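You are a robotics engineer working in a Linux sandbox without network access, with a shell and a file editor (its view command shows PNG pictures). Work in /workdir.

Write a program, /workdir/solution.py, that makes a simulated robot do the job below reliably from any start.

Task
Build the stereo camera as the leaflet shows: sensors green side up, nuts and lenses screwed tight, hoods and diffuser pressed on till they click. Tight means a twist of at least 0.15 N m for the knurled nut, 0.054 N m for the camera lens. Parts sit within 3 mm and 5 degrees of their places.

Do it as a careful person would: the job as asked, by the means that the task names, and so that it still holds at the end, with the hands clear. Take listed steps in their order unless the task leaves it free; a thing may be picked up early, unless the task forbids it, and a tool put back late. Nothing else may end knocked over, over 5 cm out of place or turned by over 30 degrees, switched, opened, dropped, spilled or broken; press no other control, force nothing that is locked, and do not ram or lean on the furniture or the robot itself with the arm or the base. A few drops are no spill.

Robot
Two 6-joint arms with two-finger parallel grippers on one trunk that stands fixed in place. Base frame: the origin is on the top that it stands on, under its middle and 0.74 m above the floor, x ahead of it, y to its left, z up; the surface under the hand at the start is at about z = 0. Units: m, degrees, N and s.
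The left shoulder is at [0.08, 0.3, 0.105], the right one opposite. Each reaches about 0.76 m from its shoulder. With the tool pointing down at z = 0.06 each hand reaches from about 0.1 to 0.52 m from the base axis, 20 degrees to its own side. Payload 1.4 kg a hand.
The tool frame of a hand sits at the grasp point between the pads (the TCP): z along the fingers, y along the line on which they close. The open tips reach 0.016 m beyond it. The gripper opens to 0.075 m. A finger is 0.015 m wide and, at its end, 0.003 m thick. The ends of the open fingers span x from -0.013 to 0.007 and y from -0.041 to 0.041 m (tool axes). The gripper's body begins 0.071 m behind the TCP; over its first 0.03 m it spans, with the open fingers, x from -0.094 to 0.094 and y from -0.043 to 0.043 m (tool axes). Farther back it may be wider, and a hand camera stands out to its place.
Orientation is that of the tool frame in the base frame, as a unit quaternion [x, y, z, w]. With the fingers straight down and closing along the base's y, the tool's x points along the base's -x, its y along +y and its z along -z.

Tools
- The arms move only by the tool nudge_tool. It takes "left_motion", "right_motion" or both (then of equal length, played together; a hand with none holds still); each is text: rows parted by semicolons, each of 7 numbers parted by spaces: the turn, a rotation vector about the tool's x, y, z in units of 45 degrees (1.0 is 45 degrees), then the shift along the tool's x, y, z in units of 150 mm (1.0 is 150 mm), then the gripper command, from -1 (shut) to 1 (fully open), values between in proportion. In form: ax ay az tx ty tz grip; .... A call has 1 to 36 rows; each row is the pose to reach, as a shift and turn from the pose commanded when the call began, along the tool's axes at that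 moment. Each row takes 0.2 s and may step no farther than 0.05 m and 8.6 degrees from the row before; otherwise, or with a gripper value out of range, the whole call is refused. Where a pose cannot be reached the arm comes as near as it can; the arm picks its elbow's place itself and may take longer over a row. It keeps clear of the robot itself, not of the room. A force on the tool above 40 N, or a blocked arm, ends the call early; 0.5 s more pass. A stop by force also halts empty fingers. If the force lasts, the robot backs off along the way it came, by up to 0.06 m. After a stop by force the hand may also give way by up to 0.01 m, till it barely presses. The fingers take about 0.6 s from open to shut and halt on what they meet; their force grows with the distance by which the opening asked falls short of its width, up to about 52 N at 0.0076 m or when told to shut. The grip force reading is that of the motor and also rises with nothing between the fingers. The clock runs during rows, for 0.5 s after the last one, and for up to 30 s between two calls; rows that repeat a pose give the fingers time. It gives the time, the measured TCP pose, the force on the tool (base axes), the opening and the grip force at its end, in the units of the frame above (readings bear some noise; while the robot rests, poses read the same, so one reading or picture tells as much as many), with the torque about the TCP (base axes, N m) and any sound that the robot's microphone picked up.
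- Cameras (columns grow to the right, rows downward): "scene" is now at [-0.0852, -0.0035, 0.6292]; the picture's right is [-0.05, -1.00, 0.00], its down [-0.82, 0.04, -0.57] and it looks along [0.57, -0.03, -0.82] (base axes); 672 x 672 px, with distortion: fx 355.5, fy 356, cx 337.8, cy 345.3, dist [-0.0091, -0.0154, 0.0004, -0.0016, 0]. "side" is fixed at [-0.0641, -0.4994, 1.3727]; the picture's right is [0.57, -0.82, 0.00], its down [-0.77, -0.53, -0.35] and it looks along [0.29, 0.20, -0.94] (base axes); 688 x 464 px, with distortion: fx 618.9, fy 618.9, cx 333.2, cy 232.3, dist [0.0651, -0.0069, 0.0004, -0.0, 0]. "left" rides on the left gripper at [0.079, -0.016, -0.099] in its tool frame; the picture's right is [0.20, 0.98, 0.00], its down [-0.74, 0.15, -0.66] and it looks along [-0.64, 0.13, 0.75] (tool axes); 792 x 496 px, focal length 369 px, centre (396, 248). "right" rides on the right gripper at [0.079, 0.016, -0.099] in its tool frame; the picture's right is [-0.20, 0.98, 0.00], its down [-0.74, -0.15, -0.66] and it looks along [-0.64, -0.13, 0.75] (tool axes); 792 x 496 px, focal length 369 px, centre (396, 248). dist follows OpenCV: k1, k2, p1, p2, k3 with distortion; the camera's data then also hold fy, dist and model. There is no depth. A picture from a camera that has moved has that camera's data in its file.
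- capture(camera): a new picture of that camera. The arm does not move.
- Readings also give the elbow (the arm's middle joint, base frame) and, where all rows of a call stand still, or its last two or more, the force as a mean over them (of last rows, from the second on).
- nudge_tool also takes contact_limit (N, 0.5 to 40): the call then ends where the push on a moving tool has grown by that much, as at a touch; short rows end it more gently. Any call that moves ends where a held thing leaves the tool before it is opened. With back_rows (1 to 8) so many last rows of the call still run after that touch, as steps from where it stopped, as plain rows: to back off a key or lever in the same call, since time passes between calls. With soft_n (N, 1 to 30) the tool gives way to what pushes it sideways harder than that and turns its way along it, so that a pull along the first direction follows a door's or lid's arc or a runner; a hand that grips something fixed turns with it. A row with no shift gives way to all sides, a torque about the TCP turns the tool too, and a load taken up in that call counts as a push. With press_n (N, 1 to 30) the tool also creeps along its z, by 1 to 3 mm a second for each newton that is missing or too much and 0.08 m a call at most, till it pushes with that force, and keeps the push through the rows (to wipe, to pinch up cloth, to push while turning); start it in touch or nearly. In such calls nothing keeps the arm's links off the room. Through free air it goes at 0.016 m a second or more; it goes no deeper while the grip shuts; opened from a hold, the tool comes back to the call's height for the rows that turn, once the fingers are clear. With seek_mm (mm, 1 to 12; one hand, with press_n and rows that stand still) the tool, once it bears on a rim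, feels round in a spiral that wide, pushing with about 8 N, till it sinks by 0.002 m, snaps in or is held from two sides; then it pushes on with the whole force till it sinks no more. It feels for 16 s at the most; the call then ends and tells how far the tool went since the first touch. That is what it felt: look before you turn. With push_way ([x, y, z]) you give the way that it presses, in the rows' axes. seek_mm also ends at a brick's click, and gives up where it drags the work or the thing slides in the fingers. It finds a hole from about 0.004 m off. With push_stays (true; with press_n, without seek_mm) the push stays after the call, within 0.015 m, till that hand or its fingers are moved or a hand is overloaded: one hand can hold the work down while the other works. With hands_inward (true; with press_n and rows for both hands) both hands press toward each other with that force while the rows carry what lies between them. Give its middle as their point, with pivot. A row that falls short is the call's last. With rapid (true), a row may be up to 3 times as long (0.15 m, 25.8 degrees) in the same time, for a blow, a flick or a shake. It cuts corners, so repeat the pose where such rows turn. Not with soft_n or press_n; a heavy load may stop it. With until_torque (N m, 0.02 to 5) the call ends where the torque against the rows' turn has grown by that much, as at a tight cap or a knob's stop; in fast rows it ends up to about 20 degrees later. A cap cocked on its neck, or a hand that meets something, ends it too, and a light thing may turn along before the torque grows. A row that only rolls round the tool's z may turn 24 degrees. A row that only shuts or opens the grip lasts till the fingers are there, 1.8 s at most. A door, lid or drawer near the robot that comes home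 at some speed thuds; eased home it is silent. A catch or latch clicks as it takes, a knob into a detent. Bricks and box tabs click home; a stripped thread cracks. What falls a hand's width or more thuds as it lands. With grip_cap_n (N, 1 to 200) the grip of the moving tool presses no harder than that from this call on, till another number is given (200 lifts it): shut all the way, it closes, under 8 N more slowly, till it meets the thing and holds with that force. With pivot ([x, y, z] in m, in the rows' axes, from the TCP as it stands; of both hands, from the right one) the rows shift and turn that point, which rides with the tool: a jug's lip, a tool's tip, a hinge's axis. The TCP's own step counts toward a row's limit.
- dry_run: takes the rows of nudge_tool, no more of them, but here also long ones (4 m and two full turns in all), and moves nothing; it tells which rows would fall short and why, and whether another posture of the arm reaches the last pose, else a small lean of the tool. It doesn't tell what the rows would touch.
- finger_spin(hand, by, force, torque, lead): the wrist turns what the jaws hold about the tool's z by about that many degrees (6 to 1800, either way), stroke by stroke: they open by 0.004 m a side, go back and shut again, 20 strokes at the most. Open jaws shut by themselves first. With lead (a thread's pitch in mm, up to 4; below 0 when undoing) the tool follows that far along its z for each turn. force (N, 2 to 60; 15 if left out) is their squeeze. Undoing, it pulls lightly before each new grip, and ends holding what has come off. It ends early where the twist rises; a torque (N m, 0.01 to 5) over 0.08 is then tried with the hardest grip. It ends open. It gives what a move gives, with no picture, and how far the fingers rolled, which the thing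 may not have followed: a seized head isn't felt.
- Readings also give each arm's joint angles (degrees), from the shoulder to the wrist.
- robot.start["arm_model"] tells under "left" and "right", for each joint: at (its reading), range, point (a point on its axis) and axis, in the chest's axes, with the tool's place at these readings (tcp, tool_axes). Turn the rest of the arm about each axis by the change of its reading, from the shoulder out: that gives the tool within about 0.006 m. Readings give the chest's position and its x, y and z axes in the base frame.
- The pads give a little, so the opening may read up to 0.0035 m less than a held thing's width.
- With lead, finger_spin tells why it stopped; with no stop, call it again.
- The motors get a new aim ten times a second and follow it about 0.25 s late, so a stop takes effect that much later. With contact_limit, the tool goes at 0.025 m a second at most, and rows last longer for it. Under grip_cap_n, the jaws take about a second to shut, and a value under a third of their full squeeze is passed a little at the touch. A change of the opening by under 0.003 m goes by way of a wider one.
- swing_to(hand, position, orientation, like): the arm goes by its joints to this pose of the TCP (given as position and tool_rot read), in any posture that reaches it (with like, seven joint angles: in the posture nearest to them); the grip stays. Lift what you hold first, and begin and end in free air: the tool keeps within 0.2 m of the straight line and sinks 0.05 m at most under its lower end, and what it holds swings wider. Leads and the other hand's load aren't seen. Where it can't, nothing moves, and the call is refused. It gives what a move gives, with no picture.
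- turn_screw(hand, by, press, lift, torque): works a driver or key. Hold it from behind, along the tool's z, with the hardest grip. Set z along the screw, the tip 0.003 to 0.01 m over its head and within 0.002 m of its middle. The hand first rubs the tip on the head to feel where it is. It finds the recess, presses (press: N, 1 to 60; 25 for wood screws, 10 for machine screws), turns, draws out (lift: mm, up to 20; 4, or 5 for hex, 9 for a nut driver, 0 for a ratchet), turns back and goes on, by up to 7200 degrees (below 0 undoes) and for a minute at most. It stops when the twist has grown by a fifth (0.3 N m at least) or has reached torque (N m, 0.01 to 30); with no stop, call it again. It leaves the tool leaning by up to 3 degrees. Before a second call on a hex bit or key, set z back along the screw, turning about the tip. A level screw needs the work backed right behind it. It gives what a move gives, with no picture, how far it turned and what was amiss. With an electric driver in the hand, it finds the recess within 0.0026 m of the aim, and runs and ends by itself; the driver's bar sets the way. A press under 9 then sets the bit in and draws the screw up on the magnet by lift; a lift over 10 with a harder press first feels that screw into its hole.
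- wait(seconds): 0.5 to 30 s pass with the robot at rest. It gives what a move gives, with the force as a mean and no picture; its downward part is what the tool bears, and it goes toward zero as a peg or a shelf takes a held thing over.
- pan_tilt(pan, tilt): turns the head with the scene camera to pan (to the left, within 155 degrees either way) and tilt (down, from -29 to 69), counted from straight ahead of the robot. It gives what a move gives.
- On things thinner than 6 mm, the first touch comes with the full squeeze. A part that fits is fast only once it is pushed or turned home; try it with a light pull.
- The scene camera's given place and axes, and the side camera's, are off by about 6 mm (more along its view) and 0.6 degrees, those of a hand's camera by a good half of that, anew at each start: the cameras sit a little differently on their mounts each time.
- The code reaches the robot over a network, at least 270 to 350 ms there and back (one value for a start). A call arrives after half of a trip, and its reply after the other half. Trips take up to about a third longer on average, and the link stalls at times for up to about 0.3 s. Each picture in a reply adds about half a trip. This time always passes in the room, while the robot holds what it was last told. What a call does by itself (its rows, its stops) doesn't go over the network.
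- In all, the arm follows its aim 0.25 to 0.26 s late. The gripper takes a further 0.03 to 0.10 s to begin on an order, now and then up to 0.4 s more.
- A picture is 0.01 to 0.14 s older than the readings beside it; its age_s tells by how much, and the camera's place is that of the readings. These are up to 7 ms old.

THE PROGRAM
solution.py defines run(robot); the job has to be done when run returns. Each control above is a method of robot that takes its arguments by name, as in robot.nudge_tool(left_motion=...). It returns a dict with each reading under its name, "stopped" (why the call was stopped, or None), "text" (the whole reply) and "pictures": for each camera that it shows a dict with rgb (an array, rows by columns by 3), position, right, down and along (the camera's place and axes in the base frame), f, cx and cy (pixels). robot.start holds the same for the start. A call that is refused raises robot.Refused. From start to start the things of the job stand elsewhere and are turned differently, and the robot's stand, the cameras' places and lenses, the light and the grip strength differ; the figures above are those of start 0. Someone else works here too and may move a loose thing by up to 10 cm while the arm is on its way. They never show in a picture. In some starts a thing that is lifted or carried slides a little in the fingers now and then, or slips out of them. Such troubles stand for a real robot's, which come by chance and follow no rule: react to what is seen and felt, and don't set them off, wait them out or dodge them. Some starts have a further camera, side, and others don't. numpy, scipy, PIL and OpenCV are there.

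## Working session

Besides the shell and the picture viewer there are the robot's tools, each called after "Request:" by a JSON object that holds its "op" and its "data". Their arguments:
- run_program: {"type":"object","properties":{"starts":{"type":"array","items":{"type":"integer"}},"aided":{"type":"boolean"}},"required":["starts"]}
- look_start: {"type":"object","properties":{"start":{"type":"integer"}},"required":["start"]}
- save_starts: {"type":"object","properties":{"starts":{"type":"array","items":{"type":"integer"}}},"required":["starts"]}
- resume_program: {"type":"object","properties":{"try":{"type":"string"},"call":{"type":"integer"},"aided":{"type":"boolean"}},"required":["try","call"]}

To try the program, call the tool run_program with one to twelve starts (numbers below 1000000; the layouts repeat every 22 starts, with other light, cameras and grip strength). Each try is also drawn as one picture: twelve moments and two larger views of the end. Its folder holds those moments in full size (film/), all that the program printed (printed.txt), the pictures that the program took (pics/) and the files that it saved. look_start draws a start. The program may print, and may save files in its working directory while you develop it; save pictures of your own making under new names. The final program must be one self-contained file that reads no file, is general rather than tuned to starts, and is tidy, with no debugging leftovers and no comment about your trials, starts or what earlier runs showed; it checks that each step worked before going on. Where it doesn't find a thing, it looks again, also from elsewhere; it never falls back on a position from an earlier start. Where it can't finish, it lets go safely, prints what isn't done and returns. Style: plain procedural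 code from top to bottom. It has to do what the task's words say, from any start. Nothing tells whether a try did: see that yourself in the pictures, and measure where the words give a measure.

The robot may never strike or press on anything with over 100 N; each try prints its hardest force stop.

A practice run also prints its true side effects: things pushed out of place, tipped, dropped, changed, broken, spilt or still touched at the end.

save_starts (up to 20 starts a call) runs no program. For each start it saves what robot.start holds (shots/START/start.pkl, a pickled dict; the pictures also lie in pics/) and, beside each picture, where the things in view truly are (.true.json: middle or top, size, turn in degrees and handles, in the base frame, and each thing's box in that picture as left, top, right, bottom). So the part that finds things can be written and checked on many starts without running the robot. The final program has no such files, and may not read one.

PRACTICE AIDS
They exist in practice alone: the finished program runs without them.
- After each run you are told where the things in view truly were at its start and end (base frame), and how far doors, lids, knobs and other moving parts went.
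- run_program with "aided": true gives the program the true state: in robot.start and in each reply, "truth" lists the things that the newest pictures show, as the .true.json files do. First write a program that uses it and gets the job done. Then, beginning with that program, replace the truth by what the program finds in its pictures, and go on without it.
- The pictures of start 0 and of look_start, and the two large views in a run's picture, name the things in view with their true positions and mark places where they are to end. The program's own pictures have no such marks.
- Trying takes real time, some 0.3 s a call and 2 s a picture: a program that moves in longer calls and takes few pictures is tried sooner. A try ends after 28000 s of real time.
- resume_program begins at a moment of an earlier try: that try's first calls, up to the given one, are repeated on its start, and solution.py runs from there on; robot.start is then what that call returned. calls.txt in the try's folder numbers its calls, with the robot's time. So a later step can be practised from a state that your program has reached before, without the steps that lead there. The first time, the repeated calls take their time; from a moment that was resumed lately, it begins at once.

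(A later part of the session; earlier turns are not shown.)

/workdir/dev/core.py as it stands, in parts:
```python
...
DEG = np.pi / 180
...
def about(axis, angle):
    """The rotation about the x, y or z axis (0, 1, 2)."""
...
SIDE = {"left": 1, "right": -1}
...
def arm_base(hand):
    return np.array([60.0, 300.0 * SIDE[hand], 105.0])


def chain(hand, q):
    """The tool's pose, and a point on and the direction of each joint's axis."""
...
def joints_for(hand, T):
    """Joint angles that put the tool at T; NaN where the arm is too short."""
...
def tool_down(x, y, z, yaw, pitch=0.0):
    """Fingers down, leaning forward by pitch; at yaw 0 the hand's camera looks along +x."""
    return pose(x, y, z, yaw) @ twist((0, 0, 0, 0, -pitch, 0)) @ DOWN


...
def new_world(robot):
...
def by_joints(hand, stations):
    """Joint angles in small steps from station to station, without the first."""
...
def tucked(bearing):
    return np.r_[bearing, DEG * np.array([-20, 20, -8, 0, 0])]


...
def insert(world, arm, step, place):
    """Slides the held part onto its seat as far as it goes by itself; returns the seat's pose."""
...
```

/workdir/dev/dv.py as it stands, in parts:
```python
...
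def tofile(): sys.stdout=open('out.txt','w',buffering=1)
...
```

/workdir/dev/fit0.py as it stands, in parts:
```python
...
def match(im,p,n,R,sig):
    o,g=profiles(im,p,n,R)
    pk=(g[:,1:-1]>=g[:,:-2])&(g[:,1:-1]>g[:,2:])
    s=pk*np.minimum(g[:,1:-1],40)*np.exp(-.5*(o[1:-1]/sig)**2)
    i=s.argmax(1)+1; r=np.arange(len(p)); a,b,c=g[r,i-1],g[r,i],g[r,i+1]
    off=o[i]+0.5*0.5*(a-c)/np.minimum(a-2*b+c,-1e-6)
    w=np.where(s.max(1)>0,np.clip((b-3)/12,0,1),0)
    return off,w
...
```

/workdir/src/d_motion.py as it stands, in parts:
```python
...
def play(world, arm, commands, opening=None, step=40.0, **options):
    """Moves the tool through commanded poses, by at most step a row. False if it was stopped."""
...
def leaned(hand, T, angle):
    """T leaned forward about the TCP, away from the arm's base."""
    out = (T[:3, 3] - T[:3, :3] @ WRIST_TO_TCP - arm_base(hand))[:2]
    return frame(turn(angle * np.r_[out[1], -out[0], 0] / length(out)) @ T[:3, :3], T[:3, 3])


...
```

View /workdir/view/c.png

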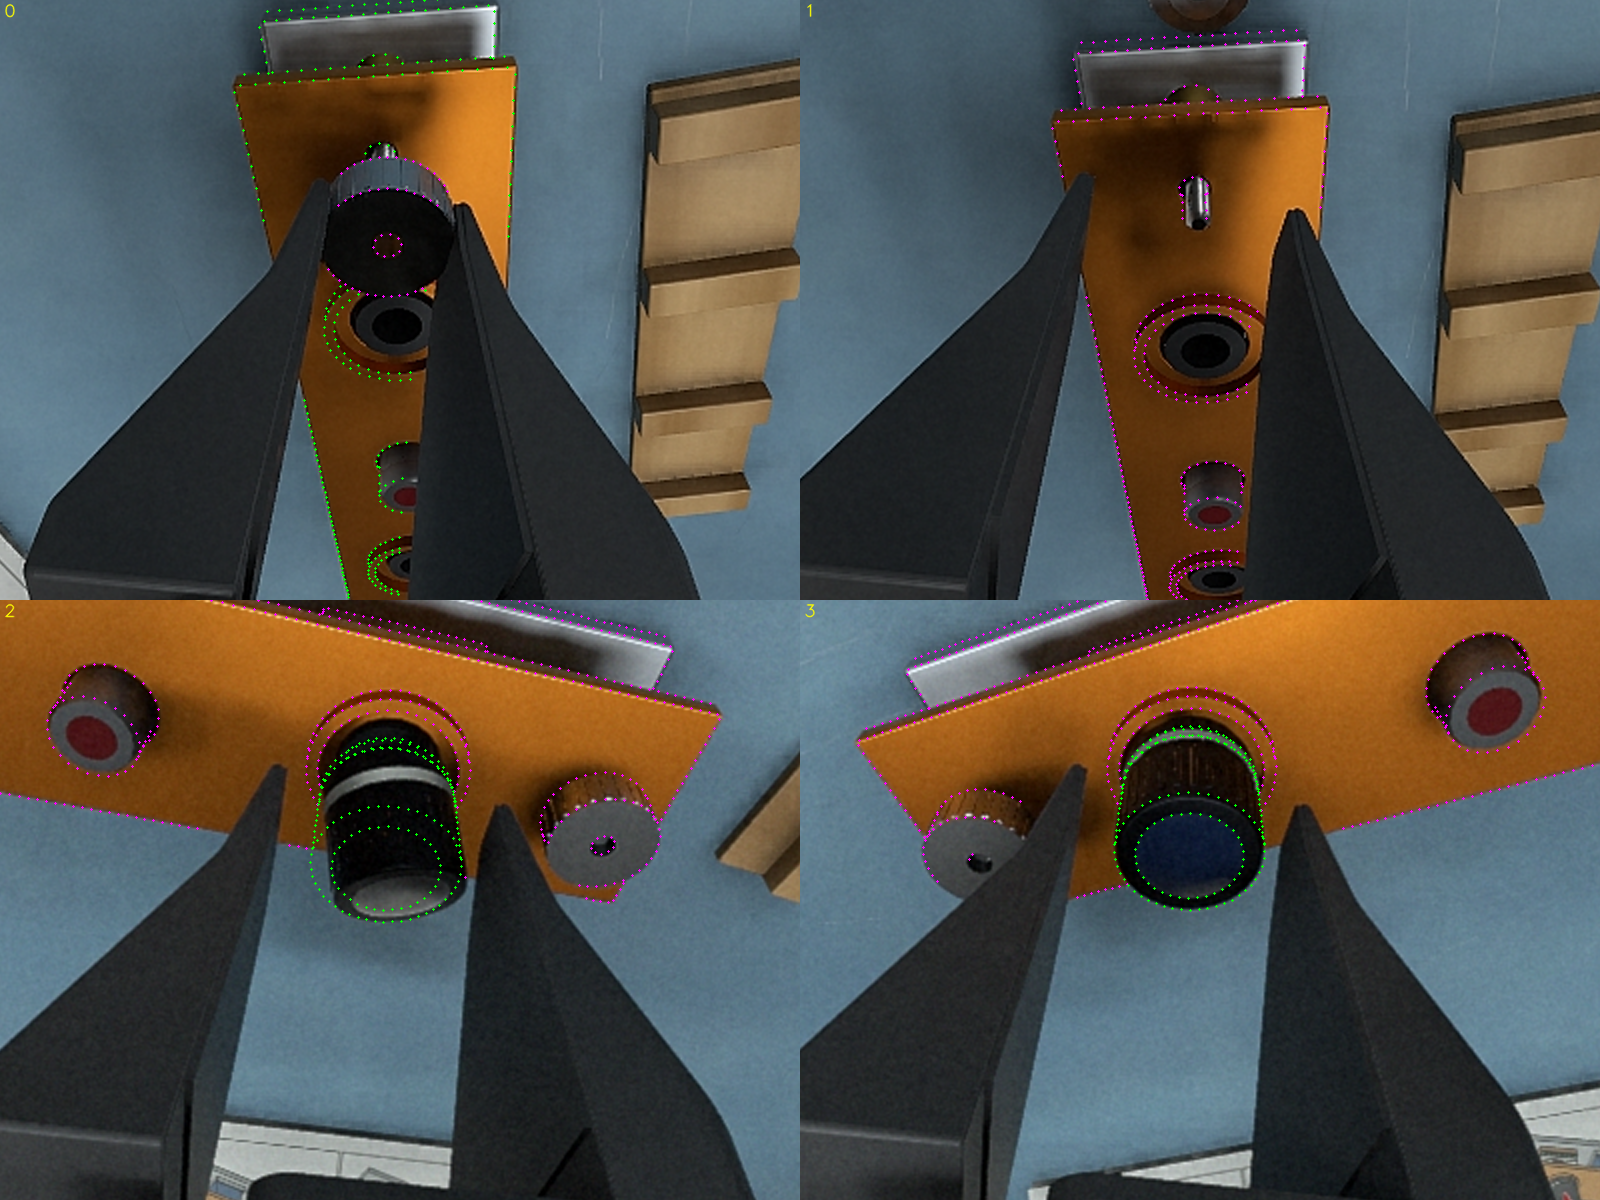

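```bash
cd /workdir/dev; for f in e1 e2 e3 e4 e5 x4 x5; do echo "--- $f"; head -c 1300 $f.py; done 2>/dev/null | cut -c1-220; ls ../runs | tr '\n' ' '
```

```text
--- e1
import sys,pickle; sys.path.insert(0,'/workdir/dev')
from fit0 import *; from sheet import *
L=pickle.load(open('/workdir/runs/005_start13/log.pkl','rb'))
C=[e for h in L for e in L[h] if e['kind']=='cap']
tr={}
for e in C:
    for t in e['truth']: tr[(t['name'],*t['centre'])]=t
objs=[(t['name'],T_(rz(np.radians(t['yaw'])),[*t['centre'][:2],0])) for t in tr.values()]
print(len(objs),set(o[0] for o in objs))
S=shapes(G); ims=[]
for i,e in enumerate(C):
    c=e['pic']; m=fingermask(e['cam']); r=fitcam(c,camT(c),objs,S,m)
    e['C']=r[0]; E=r[0]@inv(camT(c)); Tt=read_T(e['r'],e['cam'])
    print(i,round(r[1],2),r[2],'rot(tool)',np.round(Tt[:3,:3].T@Rot.from_matrix(E[:3,:3]).as_rotvec(degrees=True),1),'tcp',np.round(((E@Tt)[:3,3]-Tt[:3,3])*1000,1))
    ims.append(draw(c,samples(c,r[0],objs,S,m,1))[:330][::-1,::-1])
pickle.dump((C,objs),open('/workdir/dev/e1.pkl','wb'))
sheet([ims[i] for i in(1,3,6,12,13,25)],2,'/workdir/view/a.png')
--- e2
from ba0 import *
C,objs,g=pickle.load(open('/workdir/dev/ba0.pkl','rb'))
e=C[25]; c=e['pic']; u=np.array([792-(1178-792),330-(838-660)]); d=e['C'][:3,:3]@np.r_[(u-(396,248))/c['f'],1]; p=e['C'][:3,3]+d*(0.008-e['C'][2,3])/d[2]; print(p)
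objs[-1]=('diffuser',T_(np.eye(3),[*p[:2],0]))
g.update(bt=8,bw=28,pa=45,pb=75,sx=108,sr=2.5,ko=20,ki=17.4,kh=12,bs=5.3,dr=11,dh=13,pz=26,fd=8,lz=9)
keys=[k for k in g if k not in('bl','fl','pa','pb','fz')]
g['fz']=14
bundle(C,objs,g,keys,[3,3,2,2,2,1.5,1.5])
pickle.dump((C,objs,g),open('/workdir/dev/ba1.pkl','wb'))
def crop(i,P,size=100,z=4,ov=False):
    e=C[i]; p=proj(e['pic'],app(inv(e['C']),P[None]))[0]; x,y=np.clip(p-size/2,0,(792-size,496-size)).astype(int)
    im=draw(e['pic'],samples(e['pic'],e['C'],objs,shapes(g),fingermask(e['cam']),1) if ov else [],z); return im[y*z:(y+size)*z,x*z:(x+size)*z][::-1,::-1]
B=[T for n,T in objs if n=='camera back plate'][0]; P=lambda *v:app(B,np.array([v])/1000)[0]
lens=[T for n,T in objs if n=='camera lens']; nut=[T for n,T in objs if n=='knurled nut']
sheet([crop(1,P(-108,0,20),ov=True),crop(1,P(-60,0,15)),crop(20,P(60,0,15),ov=True),crop(20,P(108,0,40)),crop(12,P(108,0,45)),crop(13,P(-108,0,45)),crop(12,P(0,0,10),130,3,True),crop(16,P(-108,0,25),ov=True),crop(25,objs
from ba0 import *
C,objs,g=pickle.load(open('/workdir/dev/ba1.pkl','rb'))
def grav(h,q):
    T,P,A=fk(h,q,True); m=[(1,(P[1]+P[2])/2,1.3),(2,(P[2]+P[3])/2,1.0),(3,P[3]*.5+P[4]*.5,.45),(4,P[4],.35),(5,P[4]+T[:3,:3]@[0.01,0,.07],.7)]
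    return np.array([sum(A[j]@np.cross(c-P[j],[0,0,-9.81*w]) for k,c,w in m if k>=j) for j in range(6)])
for h in SIDE:
    E=[e for i,e in enumerate(C) if e['cam']==h and i not in(19,4)]
    M=np.mean([inv(read_T(e['r'],h))@camT(e['pic']) for e in E],0); M[:3,:3]=Rot.from_matrix(M[:3,:3]).as_matrix(); print(M)
    Q=[]
    for e in E:
        T=camT(e['pic'])@inv(M); T[:3,3]=e['r'][h+'_position']; Q.append(ik(h,T))
    TA=[grav(h,q) for q in Q]
    def res(x,mode):
        out=[]
        for e,q,t in zip(E,Q,TA):
            dq=x[:6].copy()
            if mode>0: dq[1:5]+=x[12:16]*t[1:5]
            if mode>1: dq+=x[16:22]*(q-np.mean(Q,0))
            T=fk(h,q+dq); Tt=e['C']@inv(M@twist(x[6:12])); 
            if mode>2: T=twist(x[22:28])@T
            out.append(np.r_[(Tt[:3,3]-T[:3,3])*1000,Rot.from_matrix(Tt[:3,:3]@T[:3,:3].T).as_rotvec(degrees=True)*3])
        return np.r_[np.ravel(out),x[:6]/.1,x[6:9]/.01,x[9:12]/.02,x[12:]/.05]
    for mode in(0,1,2,3):
        r=least_squares(res,np.zeros(28),args=(mode,)); x=r.x; R=r.fun[:-28].reshape(-1,6)/[--- e4
from ba0 import *
L=pickle.load(open('/workdir/runs/006_start18/log.pkl','rb'))
C=[e for h in L for e in L[h] if e['kind']=='cap']
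obs=[(e['pic'],e['cam'],e['r'][e['cam']+'_opening'],('x',e['cam']),inv(read_T(e['r'],e['cam']))@camT(e['pic'])) for e in C]
for s in range(40):
    d=pickle.load(open(f'/workdir/shots/{s}/start.pkl','rb'))
    for h in SIDE: obs.append((d['pictures'][h],h,0.075,(s,h),inv(read_T(d,h))@camT(d['pictures'][h])))
M={h:np.mean([o[4] for o in obs if o[1]==h],0) for h in SIDE}
for h in M: M[h][:3,:3]=Rot.from_matrix(M[h][:3,:3]).as_matrix(); print(M[h].round(5))
c=C[0]['pic']; Mi=inv(M['left'])
def P3(v,s,op): return np.array([[v[0],s*(v[1]+op/2),v[2]]])
pts={'O0':[(-1,.075,284,168.6),(1,.075,502.4,207)],'O1':[(-1,.075,245,211.6),(1,.075,534.4,257.6),(-1,0,376,234.6),(1,0,419.4,240)],'O2':[(-1,.075,98,308),(1,.075,638,370),(-1,0,285,340)],
'B0':[(-1,.075,291.6,170.6),(1,.075,496,207.6)],'B1':[(-1,.075,291,198),(1,.075,486,229)],'B2':[(-1,.075,250,380),(1,.075,474,404)]}
V=[]
for k,l in pts.items():
    r=least_squares(lambda v:np.concatenate([proj(c,app(Mi,P3(v,s,op)))[0]+.5-(u,w) for s,op,u,w in l]),[0,0,0.]); print(k,(r.x*1000).round(1),np.abs(r.fun).max().round(1)); V.append(r.x)
V=np.array(V); segs=[(0,1,10),(1,2,30),(3,4,6),(4,5,30),(0,3,2)]
keys=sorted(--- e5
from ba0 import *
from truth import things
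def ortho(c,xs,ys,z=0):
    X,Y=np.meshgrid(xs,ys,indexing='ij'); P=app(inv(camT(c)),np.c_[X.ravel(),Y.ravel(),np.full(X.size,z)])
    K=np.array([[c['f'],0,c['cx']-.5],[0,c.get('fy',c['f']),c['cy']-.5],[0,0,1]])
    p=cv2.projectPoints(P,np.zeros(3),np.zeros(3),K,np.array(c.get('dist',np.zeros(5))))[0].reshape(*X.shape,2).astype(np.float32)
    return cv2.remap(c['rgb'],p[...,0],p[...,1],cv2.INTER_LINEAR)
ims=[];lab=[]
for s in (0,4,5,6,8,9,12,14,17,19,10,20):
    d=pickle.load(open(f'/workdir/shots/{s}/start.pkl','rb'))
    im=ortho(d['pictures']['side'],np.arange(.9,-.15,-.0025),np.arange(.55,-.75,-.0025),.018)
    for y in(.3,-.3):
        for r,col in((.5,(0,255,0)),(.66,(255,255,0)),(.72,(255,0,0))): cv2.circle(im,(int((.55-y)/.0025),int((.9-.06)/.0025)),int(r/.0025),col,1)
    ims.append(im); lab.append(s)
sheet(ims,4,'/workdir/view/a.png',1,lab)
--- x4
from x1 import *
def partoff(a,goal): return apply(tool_pose(a)@a.inhand,(0,0,0))-apply(goal@a.inhand,(0,0,0))
def trials(w,a,side,flip):
    Q,S,g,lift=hover(w,a,side,flip,gap=3); rng=np.random.default_rng(0); R=w.robot
    for i,r in enumerate([0,0,0,0,1,1,1,1.5,1.5,2,2,2,2,3,3,3,3]):
        an=rng.uniform(0,6.3); G=pose(r*np.cos(an),r*np.sin(an))@g
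        glide(w,a,raised(G,1)); glide(w,a,raised(G,-3.5),step=1); o0=partoff(a,raised(g,-3)); glide(w,a,raised(G,-9),step=1); o=partoff(a,raised(g,-3)); print(f'r={r} at top',o0,'then',o,'F',a.force,R.t)
        if o[2]>-2:
            if i%2:
                for rad in (1.2,2.2,3.2):
                    play(w,a,[reading_for(a,pose(rad*np.cos(t),rad*np.sin(t),-9)@G) for t in np.arange(1,13)*np.pi/6]+[reading_for(a,raised(G,-9))]); o=partoff(a,raised(g,-3)); print('    circle',rad,o,a.force,R.t)
                    if o[2]<-2: break
            else:
                r_=play(w,a,[a.command]*2,press_n=3,seek_mm=4); print('    seek',partoff(a,raised(g,-3)),a.force,R.t,r_['text'][:0]); 
                a.command=a.reading
        glide(w,a,raised(g,3))
        if i%4==3: Q,ih=measure(w,a,'again'); a.inhand=ih; g=Q@raised(S,lift)@inverse(ih)
def run(robot):
    tofile(); R=Rec(robot); R.n=136; w=load('/workdir/runs/008_start13/w136.pkl'--- x5
import x1
from x1 import *
from x4 import partoff
def up(w,a,z=105):
    T=tool_pose(a)
    if T[2,3]<z: play(w,a,[reading_for(a,within_reach(a,U)) for U in straight(T,raised(T,z-T[2,3]),8)])
def goj2(w,a,T,**kw): return goj(w,a,within_reach(a,T),**kw)
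x1.up=up; x1.goj=goj2
def options(w,h,side,yaws):
    out=[]; x,z,top=SEAT[h.kind.name]; wd,tip=GR[h.kind.name]
    for hand,a in w.arms.items():
        for yaw in yaws:
            for flip in (np.arange(0,360,(h.kind.period or 15*DEG)/DEG)*DEG):
                rel=tool_down(0,0,tip+TIP,yaw*DEG); A=raised(h.spot.pose@rel,h.kind.height-tip+8); B=w.plate.spot.pose@pose(side*x,0,top+7,flip)@rel
                qs=[joints_for(hand,reading_for(a,T)) for T in (A,B)]
                out.append((min(slack(np.array(qs)),6*DEG)-.05*sum(abs(np.nan_to_num(q[5])) for q in qs),hand,yaw*DEG,flip))
    return max(out)
x1.options=options
def hover(w,a,side,flip,gap=3):
    h=a.held; x,z,top=SEAT[h.kind.name]; S=pose(side*x,0,z,flip); lift=top-z+gap
    g=w.plate.spot.pose@raised(S,lift)@inverse(a.inhand)
    goj2(w,a,raised(g,max(20,125-g[2,3]))); glide(w,a,raised(g,4))
    for i in range(2):
        Q,ih=measure(w,a,'hover'); a.inhand=ih; g=Q@raised(S,lift)@inverse(ih); glide(w,a,raised(g,1-i),step=1.5); show(w,a,'hov',g)
    return Q,S,g,lift
003_start13 004_start13 004_start18 005_start13 006_start18 007_start13 008_start13 009_start18 010_start13 011_start13 012_start13 013_start13 014_start13 015_start13 016_start13 017_start13 018_start13 019_start13 020_start0 020_start13 020_start3 020_start8 021_start13 022_start13 022_start3 023_start13 023_start3 
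```

```bash
cd /workdir; cat > dev/x12.py <<'E'
from dv import *
def main(robot):
    tofile(); w=new_world(robot); rnd=np.random.default_rng(0); out=[]
    for h,a in w.arms.items():
      for r,b,pitch in ((260,25,0),(380,35,0),(480,45,15)):
        x,y,_=arm_base(h)+r*about(2,-SIDE[h]*b*DEG)[:,0]
        T=leaned(h,tool_down(x,y,95,-SIDE[h]*b*DEG+.5),pitch*DEG); q=joints_for(h,T)
        play(w,a,[chain(h,x)[0] for x in by_joints(h,[joints_for(h,a.command),q])])
        for s in (np.array([1,1,1,1,1,1]),np.array([1,-1,1,-1,1,-1])):
          for d in (1.2,1.4,1.6,1.4,1.2,1.0,0.8,0.6,0.4,-1.2,-1.4,0):
            c=q+s*d*DEG; play(w,a,[chain(h,c)[0]],step=3); out.append((h,r,s,d,c,joints_for(h,a.reading)))
            print(h,r,d,(c-out[-1][-1])*s/DEG)
      play(w,a,[chain(h,x)[0] for x in by_joints(h,[joints_for(h,a.command),tucked(0)])])
    pickle.dump(out,open('probe.pkl','wb'))
E
cat > solution.py <<'E'
import sys; sys.path.insert(0,'/workdir/dev')
def run(robot):
    import x12; x12.main(robot)
E
```

```text
(no output)
```

Request:
{"op": "run_program", "data": {"starts": [13,3]}}

```text
start 13: the program ran to its end; ended at 208 s after 152 calls; force stops 0; side effects: none; picture: runs/024_start13/film.png
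truly, at the start (base frame, m): camera back plate middle [0.376, 0.136, 0.027], turned -93.0 degrees; sensor board middle [0.543, 0.423, 0.004], turned 53.0 degrees; light filter middle [0.329, 0.385, 0.016], turned -68.0 degrees; lens holder middle [0.244, 0.306, 0.012], turned -14.0 degrees; brass spacer middle [0.469, 0.31, 0.015], turned 29.0 degrees; light filter middle [0.356, 0.316, 0.016], turned -68.0 degrees; lens holder middle [0.31, 0.518, 0.012], turned -32.0 degrees; brass spacer middle [0.49, -0.074, 0.015], turned 149.0 degrees; blue projector middle [0.495, 0.258, 0.023], turned 61.0 degrees; orange front plate middle [0.276, 0.133, 0.019], turned -87.0 degrees; knurled nut middle [0.207, 0.133, 0.008], turned 87.0 degrees; camera lens middle [0.474, -0.028, 0.017], turned -144.0 degrees; lens hood middle [0.31, -0.272, 0.018], turned -125.0 degrees; knurled nut middle [0.44, -0.083, 0.008], turned 127.0 degrees; camera lens middle [0.247, -0.153, 0.017], turned -40.0 degrees; lens hood middle [0.457, -0.182, 0.018], turned 127.0 degrees
truly, at the end (base frame, m): camera back plate middle [0.376, 0.136, 0.027], turned -93.0 degrees; sensor board middle [0.543, 0.423, 0.004], turned 53.0 degrees; light filter middle [0.329, 0.385, 0.016], turned -68.0 degrees; lens holder middle [0.244, 0.306, 0.012], turned -14.0 degrees; brass spacer middle [0.469, 0.31, 0.015], turned 29.0 degrees; sensor board middle [0.161, 0.414, 0.004], turned -90.0 degrees; light filter middle [0.356, 0.316, 0.016], turned -68.0 degrees; lens holder middle [0.31, 0.518, 0.012], turned -32.0 degrees; brass spacer middle [0.49, -0.074, 0.015], turned 149.0 degrees; blue projector middle [0.495, 0.258, 0.023], turned 61.0 degrees; orange front plate middle [0.276, 0.133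, 0.019], turned -87.0 degrees; knurled nut middle [0.207, 0.133, 0.008], turned 87.0 degrees; camera lens middle [0.474, -0.028, 0.017], turned -144.0 degrees; lens hood middle [0.31, -0.272, 0.018], turned -125.0 degrees; knurled nut middle [0.44, -0.083, 0.008], turned 127.0 degrees; camera lens middle [0.247, -0.153, 0.017], turned -40.0 degrees

start 3: the program ran to its end; ended at 224 s after 152 calls; force stops 0; side effects: none; picture: runs/024_start3/film.png
truly, at the start (base frame, m): camera back plate middle [0.334, 0.262, 0.027], turned -90.0 degrees; sensor board middle [0.22, 0.494, 0.004], turned 36.0 degrees; light filter middle [0.36, 0.535, 0.016], turned -98.0 degrees; lens holder middle [0.156, 0.528, 0.012], turned -32.0 degrees; brass spacer middle [0.38, 0.607, 0.015], turned -54.0 degrees; sensor board middle [0.436, 0.476, 0.004], turned -170.0 degrees; light filter middle [0.35, 0.461, 0.016], turned -98.0 degrees; lens holder middle [0.412, 0.226, 0.012], turned 135.0 degrees; brass spacer middle [0.562, 0.542, 0.015], turned 144.0 degrees; blue projector middle [0.514, 0.489, 0.023], turned 43.0 degrees; orange front plate middle [0.236, 0.212, 0.019], turned -95.0 degrees; knurled nut middle [0.448, 0.366, 0.008], turned -120.0 degrees; camera lens middle [0.449, 0.134, 0.017], turned -165.0 degrees; lens hood middle [0.243, 0.023, 0.018], turned 173.0 degrees; knurled nut middle [0.326, 0.083, 0.008], turned 156.0 degrees; camera lens middle [0.46, -0.123, 0.017], turned -152.0 degrees
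truly, at the end (base frame, m): camera back plate middle [0.334, 0.262, 0.027], turned -90.0 degrees; sensor board middle [0.22, 0.494, 0.004], turned 36.0 degrees; light filter middle [0.36, 0.535, 0.016], turned -98.0 degrees; lens holder middle [0.156, 0.528, 0.012], turned -32.0 degrees; brass spacer middle [0.38, 0.607, 0.015], turned -54.0 degrees; sensor board middle [0.436, 0.476, 0.004], turned -170.0 degrees; light filter middle [0.35, 0.461, 0.016], turned -98.0 degrees; lens holder middle [0.412, 0.226, 0.012], turned 135.0 degrees; brass spacer middle [0.562, 0.542, 0.015], turned 144.0 degrees; blue projector middle [0.514, 0.489, 0.023], turned 43.0 degrees; orange front plate middle [0.236, 0.212, 0.019], turned -95.0 degrees; knurled nut middle [0.448, 0.366, 0.008], turned -120.0 degrees; camera lens middle [0.449, 0.134, 0.017], turned -165.0 degrees; lens hood middle [0.243, 0.023, 0.018], turned 173.0 degrees; knurled nut middle [0.326, 0.083, 0.008], turned 156.0 degrees; camera lens middle [0.46, -0.123, 0.017], turned -152.0 degrees
```

```bash
cd /workdir; sed -n '1,48p' runs/024_start13/out.txt | cut -c1-70 | pr -2 -t -w 130; sed -n '97,144p' runs/024_start3/out.txt | cut -c1-70| pr -2 -t -w 130
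```

```text
left 260 1.2 [-0.11  0.19  0.29 -0.06  0.41  0.4 ]		 left 380 1.2 [ 0.12  0.33 -0.21 -0.	0.11  0.25]
left 260 1.4 [0.   0.27 0.05 0.1  0.37 0.33]			 left 380 1.4 [ 0.16  0.21 -0.09  0.04	0.23  0.37]
left 260 1.6 [0.12 0.27 0.18 0.03 0.18 0.25]			 left 380 1.6 [ 0.08  0.26 -0.39  0.21	0.16  0.03]
left 260 1.4 [-0.03  0.06 -0.1	 0.07  0.04  0.12]		 left 380 1.4 [ 0.08  0.05 -0.19 -0.19 -0.15 -0.14]
left 260 1.2 [-0.02 -0.14 -0.29 -0.03 -0.2   0.05]		 left 380 1.2 [ 0.   -0.16 -0.17 -0.29 -0.26 -0.22]
left 260 1.0 [-0.18 -0.41 -0.14 -0.33 -0.24 -0.07]		 left 380 1.0 [-0.15 -0.17 -0.58  0.27 -0.08 -0.33]
left 260 0.8 [-0.32 -0.13 -0.38	 0.   -0.22 -0.08]		 left 380 0.8 [-0.17 -0.29 -0.58  0.1  -0.2  -0.14]
left 260 0.6 [-0.14 -0.27 -0.26 -0.24 -0.19 -0.08]		 left 380 0.6 [-0.24 -0.43 -0.56 -0.11 -0.15 -0.35]
left 260 0.4 [-0.16 -0.24 -0.27 -0.15 -0.19 -0.11]		 left 380 0.4 [-0.13  0.04 -0.7	  0.44 -0.26 -0.39]
left 260 -1.2 [-0.17 -0.54 -0.23 -0.32 -0.26 -0.09]		 left 380 -1.2 [-0.24 -0.47 -0.16 -0.14	 0.12 -0.17]
left 260 -1.4 [-0.32 -0.5  -0.24 -0.35 -0.22 -0.24]		 left 380 -1.4 [-0.17 -0.44 -0.2  -0.06 -0.06 -0.3 ]
left 260 0 [0.01 0.22 0.15 0.12 0.29 0.2 ]			 left 380 0 [ 0.19  0.58 -0.54	0.43  0.13  0.11]
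left 260 1.2 [0.08 0.52 0.35 0.43 0.22 0.1 ]			 left 380 1.2 [ 0.07  0.11 -0.5	 -0.17	0.41  0.11]
left 260 1.4 [-0.01  0.2   0.25	 0.32  0.22  0.12]		 left 380 1.4 [ 0.25  0.04 -0.37 -0.11	0.3   0.05]
left 260 1.6 [-0.02  0.38  0.29	 0.37  0.42  0.1 ]		 left 380 1.6 [ 0.07  0.23 -0.14  0.02	0.45  0.1 ]
left 260 1.4 [-0.11  0.2   0.12	 0.18  0.22 -0.1 ]		 left 380 1.4 [ 0.01 -0.05 -0.42 -0.29	0.2  -0.08]
left 260 1.2 [-0.16 -0.05 -0.12 -0.05  0.12 -0.27]		 left 380 1.2 [-0.14 -0.21 -0.57 -0.38	0.05 -0.23]
left 260 1.0 [-0.09 -0.28 -0.32 -0.22 -0.08 -0.19]		 left 380 1.0 [-0.42 -0.35 -0.79 -0.5	0.06 -0.27]
left 260 0.8 [-0.19 -0.25 -0.35 -0.15 -0.16 -0.29]		 left 380 0.8 [-0.27 -0.61 -0.94 -0.59 -0.15 -0.35]
left 260 0.6 [-0.13 -0.24 -0.38 -0.18 -0.28 -0.11]		 left 380 0.6 [-0.16 -0.69 -1.02 -0.68 -0.3  -0.35]
left 260 0.4 [-0.04 -0.4  -0.54 -0.37 -0.48 -0.13]		 left 380 0.4 [-0.22 -0.52 -0.8	 -0.59 -0.24 -0.41]
left 260 -1.2 [-0.28 -0.19 -0.28 -0.21 -0.23 -0.15]		 left 380 -1.2 [-0.13 -0.47 -0.61 -0.27 -0.31  0.02]
left 260 -1.4 [-0.16 -0.51 -0.52 -0.34 -0.42 -0.26]		 left 380 -1.4 [-0.08 -0.51 -0.76 -0.43 -0.29 -0.04]
left 260 0 [ 0.1   0.22 -0.05  0.1   0.03  0.12]		 left 380 0 [0.12 0.91 0.62 0.57 0.35 0.51]
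right 380 1.2 [ 0.11  0.61 -0.5	  0.61	0.09  0.09]		 right 480 1.2 [ 0.11  0.05  0.42 -0.13	 0.25  0.4 ]
right 380 1.4 [ 0.12  0.48 -0.24  0.42 -0.02  0.21]		 right 480 1.4 [ 0.29  0.26 -0.77  0.35 -0.04 -0.  ]
right 380 1.6 [ 0.09  0.55 -0.41  0.32	0.21  0.31]		 right 480 1.6 [ 0.06  0.34 -0.37  0.26	 0.17  0.3 ]
right 380 1.4 [ 0.01  0.18 -0.35  0.04 -0.1  -0.01]		 right 480 1.4 [ 0.06 -0.03  0.39 -0.28	 0.03  0.06]
right 380 1.2 [-0.12 -0.09 -0.47 -0.07 -0.29 -0.12]		 right 480 1.2 [-0.08 -0.32  0.09 -0.2	-0.04 -0.05]
right 380 1.0 [-0.28 -0.18 -0.52  0.04 -0.32 -0.1 ]		 right 480 1.0 [-0.26 -0.32  0.02 -0.2	 0.12  0.04]
right 380 0.8 [-0.2  -0.63  0.05 -0.35 -0.36 -0.09]		 right 480 0.8 [-0.22 -0.29 -0.33 -0.03 -0.02 -0.15]
right 380 0.6 [-0.25 -0.25 -0.42  0.04 -0.35 -0.33]		 right 480 0.6 [-0.2  -0.19 -0.61 -0.02 -0.03 -0.26]
right 380 0.4 [-0.25 -0.17 -0.83  0.31 -0.26 -0.31]		 right 480 0.4 [-0.26  0.05 -1.14  0.45 -0.09 -0.36]
right 380 -1.2 [-0.13 -0.17 -0.67  0.23	 0.04 -0.15]		 right 480 -1.2 [-0.23 -0.1  -0.73  0.16 -0.06 -0.07]
right 380 -1.4 [-0.36 -0.21 -0.54  0.19	 0.04  0.08]		 right 480 -1.4 [-0.29 -0.02 -0.93  0.32  0.12	0.03]
right 380 0 [-0.01  0.35 -0.19	0.39  0.18  0.31]		 right 480 0 [ 0.16  0.65 -1.09	 0.5   0.08 -0.03]
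right 380 1.2 [-0.17  0.57  0.29  0.04	0.62 -0.06]		 right 480 1.2 [-0.    0.47 -0.37 -0.16	 0.55 -0.07]
right 380 1.4 [-0.06  0.61  0.35  0.21	0.48  0.04]		 right 480 1.4 [ 0.09  0.42 -0.3  -0.2	 0.13  0.09]
right 380 1.6 [-0.07  0.54  0.06 -0.07	0.49  0.02]		 right 480 1.6 [ 0.04  0.66 -0.08 -0.	 0.49  0.23]
right 380 1.4 [-0.15  0.28 -0.2	 -0.27	0.29 -0.06]		 right 480 1.4 [ 0.05  0.4  -0.25 -0.24	 0.27  0.14]
right 380 1.2 [-0.17  0.19 -0.26 -0.31	0.18 -0.23]		 right 480 1.2 [-0.09  0.32  0.59  0.38	 0.08  0.  ]
right 380 1.0 [-0.06 -0.23 -0.73 -0.68 -0.12 -0.12]		 right 480 1.0 [-0.06  0.18  0.1  -0.04 -0.1   0.04]
right 380 0.8 [-0.21 -0.33 -0.82 -0.71	0.   -0.27]		 right 480 0.8 [-0.2   0.01  0.06  0.09	 0.   -0.12]
right 380 0.6 [-0.44 -0.4  -0.77 -0.42 -0.01 -0.33]		 right 480 0.6 [-0.18 -0.34 -0.74 -0.51 -0.06  0.08]
right 380 0.4 [-0.14 -0.44 -0.48 -0.29 -0.22 -0.2 ]		 right 480 0.4 [-0.31 -0.44 -1.02 -0.74 -0.07 -0.03]
right 380 -1.2 [-0.18  0.01 -0.03 -0.11 -0.04 -0.34]		 right 480 -1.2 [-0.22	0.03  0.17  0.24 -0.18 -0.21]
right 380 -1.4 [-0.18 -0.12 -0.03 -0.29 -0.22 -0.33]		 right 480 -1.4 [-0.12 -0.19 -0.21  0.03 -0.26 -0.  ]
right 380 0 [-0.02  0.25 -0.33 -0.05  0.52 -0.07]		 right 480 0 [-0.08  0.21 -0.3	 0.11  0.55  0.2 ]
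```

```bash
cd /workdir; grep -l circle runs/*/out.txt; grep -h "circle\|^r=\|seek" $(grep -l circle runs/*/out.txt) | cut -c1-130 | head -60
```

```text
runs/010_start13/out.txt
r=0 at top [-0.39 -0.04 -1.  ] then [-0.36  0.38 -5.3 ] F [-0.8  0.3 -1.2] 212.0
r=0 at top [-0.28  0.41 -0.7 ] then [ 0.25 -0.2  -5.15] F [ 0.4  0.3 -0.9] 217.8
r=0 at top [ 0.47  0.3  -0.57] then [-0.24  0.22 -5.95] F [0.6 0.7 0.1] 223.6
r=0 at top [-0.68  0.06 -0.8 ] then [-0.05 -0.5  -5.36] F [ 0.5 -0.1  0.2] 229.4
r=1 at top [ 0.57  0.42 -0.67] then [ 0.24 -0.19 -5.35] F [ 0.9 -0.8  0.3] 235.8
r=1 at top [ 1.01 -0.36  0.56] then [ 1.   -0.04 -4.42] F [ 0.  0. -1.] 241.6
r=1 at top [-0.54  0.27 -0.67] then [ 0.3  -0.14 -4.72] F [ 0.3 -0.3  0.7] 247.4
r=1.5 at top [ 0.02 -0.51  0.15] then [ 0.2  -0.5  -4.53] F [ 0.2 -0.5 -0.5] 253.2
r=1.5 at top [-1.48 -0.12 -0.37] then [-0.19 -0.27 -4.4 ] F [ 0.3  0.4 -0.1] 259.6
r=2 at top [ 2.28 -1.22  1.11] then [ 2.69 -1.63 -0.39] F [ 2.  -1.1  5.2] 265.4
    circle 1.2 [ 3.02 -0.83 -0.3 ] [0.5 0.2 3.2] 268.8
    circle 2.2 [ 2.91 -0.92 -0.34] [1.8 0.2 4.4] 272.2
    circle 3.2 [ 2.79 -1.11 -0.29] [1.2 0.5 3.6] 275.6
r=2 at top [ 1.17 -1.16  1.06] then [ 1.75 -1.21 -0.37] F [2.7 0.3 5.6] 281.4
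    seek [  0.37   1.1  -46.06] [-0.4  0.2  1.1] 293.7 
r=2 at top [2.65 0.9  0.79] then [ 3.26  0.58 -0.36] F [1.5 0.2 4.8] 299.9
    circle 1.2 [ 3.12  0.27 -0.34] [-0.4  0.   2.3] 303.3
    circle 2.2 [ 3.07  1.4  -0.06] [1.  0.2 4.2] 306.7
    circle 3.2 [ 2.96  0.79 -0.36] [ 0.9 -0.8  3.4] 310.1
r=2 at top [ 1.33  0.1  -0.39] then [ 0.95 -0.09 -4.69] F [ 0.1  0.4 -0.7] 316.5
r=3 at top [3.2  0.75 0.99] then [ 3.57  0.64 -0.09] F [ 1.9 -0.7  4.8] 322.3
    circle 1.2 [ 3.52  0.95 -0.07] [ 1.2 -0.2  3.5] 325.8
    circle 2.2 [ 3.41  0.75 -0.01] [ 1.4 -1.4  4.3] 329.2
    circle 3.2 [ 3.45  0.65 -0.24] [ 2.  -0.8  5.5] 332.6
r=3 at top [ 0.36 -1.84 -0.02] then [ 0.33 -1.99 -0.25] F [ 1.6 -0.4  4.8] 338.4
    seek [  0.59   1.2  -45.85] [-0.3 -0.3  0.7] 350.9 
r=3 at top [2.34 1.77 1.27] then [ 1.87  2.34 -0.39] F [0.6 0.2 4.2] 357.1
    circle 1.2 [ 1.98  1.71 -0.24] [ 1.6 -0.5  3.6] 360.6
    circle 2.2 [ 1.93  3.15 -0.16] [ 1.5 -0.1  3.4] 364.0
    circle 3.2 [ 2.01  2.54 -0.11] [0.1 0.5 4.1] 367.4
r=3 at top [ 2.59 -1.53  1.65] then [ 2.6  -1.73 -0.35] F [ 1.4 -0.1  3.8] 373.8
    seek [  0.55   2.08 -46.2 ] [-0.3  0.8 -0.1] 386.2 
```

```bash
cd /workdir; grep "twist\|torque grew\|True M" runs/023_start3/out.txt | cut -c1-60 | sed 's/nudge_tool stopped in//' | pr -2 -t -w 130; grep -c capture runs/023_start3/calls.txt; python - <<'E'
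import re
L=[l.split() for l in open('/workdir/runs/023_start3/calls.txt') if re.match(r'\d+ ',l)]
import collections; d=collections.Counter(); c=collections.Counter(); p=0
for l in L: d[l[3]]+=float(l[1])-p; p=float(l[1]); c[l[3]]+=1
print(d,c)
E
ls -l --time-style=full-iso runs/023_start3/pics | awk '{print $7,$9}' | grep png | awk 'NR%16==5' | cut -c1-8,19-
```

```text
[455 816s]    !!  row 29 (left hand): t				 [622 1152s]	twist [0.21, 0.2, 0.16] 0.0224
[456 818s]    twist [-0.07, 0.13, 0.0] 0.0228			 [623 1153s]	twist [0.22, 0.19, 0.17] 0.0224
[457 819s]    twist [-0.06, 0.0, 0.11] 0.0228			 [624 1155s]	twist [0.15, 0.11, 0.2] 0.0224
[458 821s]    twist [-0.03, -0.16, 0.12] 0.0228			 [625 1156s]	twist [0.15, 0.18, 0.22] 0.0224
[459 822s]    twist [-0.01, -0.16, 0.13] 0.0228			 [626 1158s]	twist [0.15, 0.15, 0.3] 0.0224
[460 824s]    twist [0.0, -0.18, 0.15] 0.0228			 [626 1158s]	stroke 56 True M [0.15 0.15 0.3 ] open 22.4
[461 825s]    twist [-0.08, -0.08, 0.12] 0.0228			 [719 1342s]	!!  row 27 (left hand):
[462 827s]    twist [0.02, -0.18, 0.17] 0.0228			 [720 1343s]	twist [-0.01, -0.03, -0.02] 0.0264
[469 838s]    !!  row 2 (left hand): th				 [721 1345s]	twist [-0.01, -0.02, 0.08] 0.0264
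[470 839s]    twist [0.07, -0.08, -0.05] 0.0224			 [722 1346s]	twist [-0.02, 0.01, 0.14] 0.0264
[471 840s]    twist [-0.08, 0.11, 0.12] 0.0224			 [723 1348s]	twist [0.0, -0.04, 0.1] 0.0264
[472 842s]    twist [-0.11, 0.13, 0.22] 0.0224			 [724 1349s]	twist [0.0, 0.05, 0.12] 0.0264
[473 844s]    twist [-0.08, 0.06, 0.25] 0.0224			 [725 1351s]	twist [-0.02, -0.01, 0.32] 0.0264
[474 845s]    twist [-0.1, 0.1, 0.24] 0.0224			 [725 1351s]	stroke 198 True M [-0.02 -0.01	0.32] open 26
[475 846s]    twist [-0.11, 0.12, 0.29] 0.0224			 [832 1567s]	!!  row 16 (left hand):
[475 846s]    stroke 16 True M [-0.11  0.12  0.29] open 22.4	 [833 1568s]	twist [-0.03, 0.0, 0.03] 0.0262
[617 1144s]    !!  row 6 (left hand): t				 [834 1570s]	twist [-0.02, -0.01, 0.1] 0.0262
[618 1146s]    twist [0.0, 0.0, -0.05] 0.0224			 [835 1571s]	twist [-0.03, -0.02, 0.11] 0.0262
[619 1147s]    twist [0.21, 0.15, 0.1] 0.0224			 [836 1573s]	twist [0.03, -0.01, 0.1] 0.0262
[620 1149s]    twist [0.2, 0.17, 0.11] 0.0224			 [837 1574s]	twist [0.03, 0.0, 0.24] 0.0262
[621 1150s]    twist [0.03, 0.15, 0.11] 0.0224			 [837 1574s]	stroke 124 True M [0.03 0.   0.24] open 26.2
182
Counter({'nudge_tool': 1523.1000000000024, 'dry_run': 80.59999999999901, 'capture': 70.59999999999869, 'pan_tilt': 33.99999999999995, 'swing_to': 3.199999999999932}) Counter({'nudge_tool': 667, 'capture': 182, 'dry_run': 62, 'pan_tilt': 15, 'swing_to': 3})
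00:00:00 002_scene.png
00:00:00 061_right.png
00:00:00 134_left.png
00:00:00 219_left.png
00:00:00 295_left.png
00:00:00 378_scene.png
00:00:00 468_left.png
00:00:00 568_left.png
00:00:00 679_left.png
00:00:00 787_right.png
00:00:00 873_left.png
00:00:00 961_left.png
```

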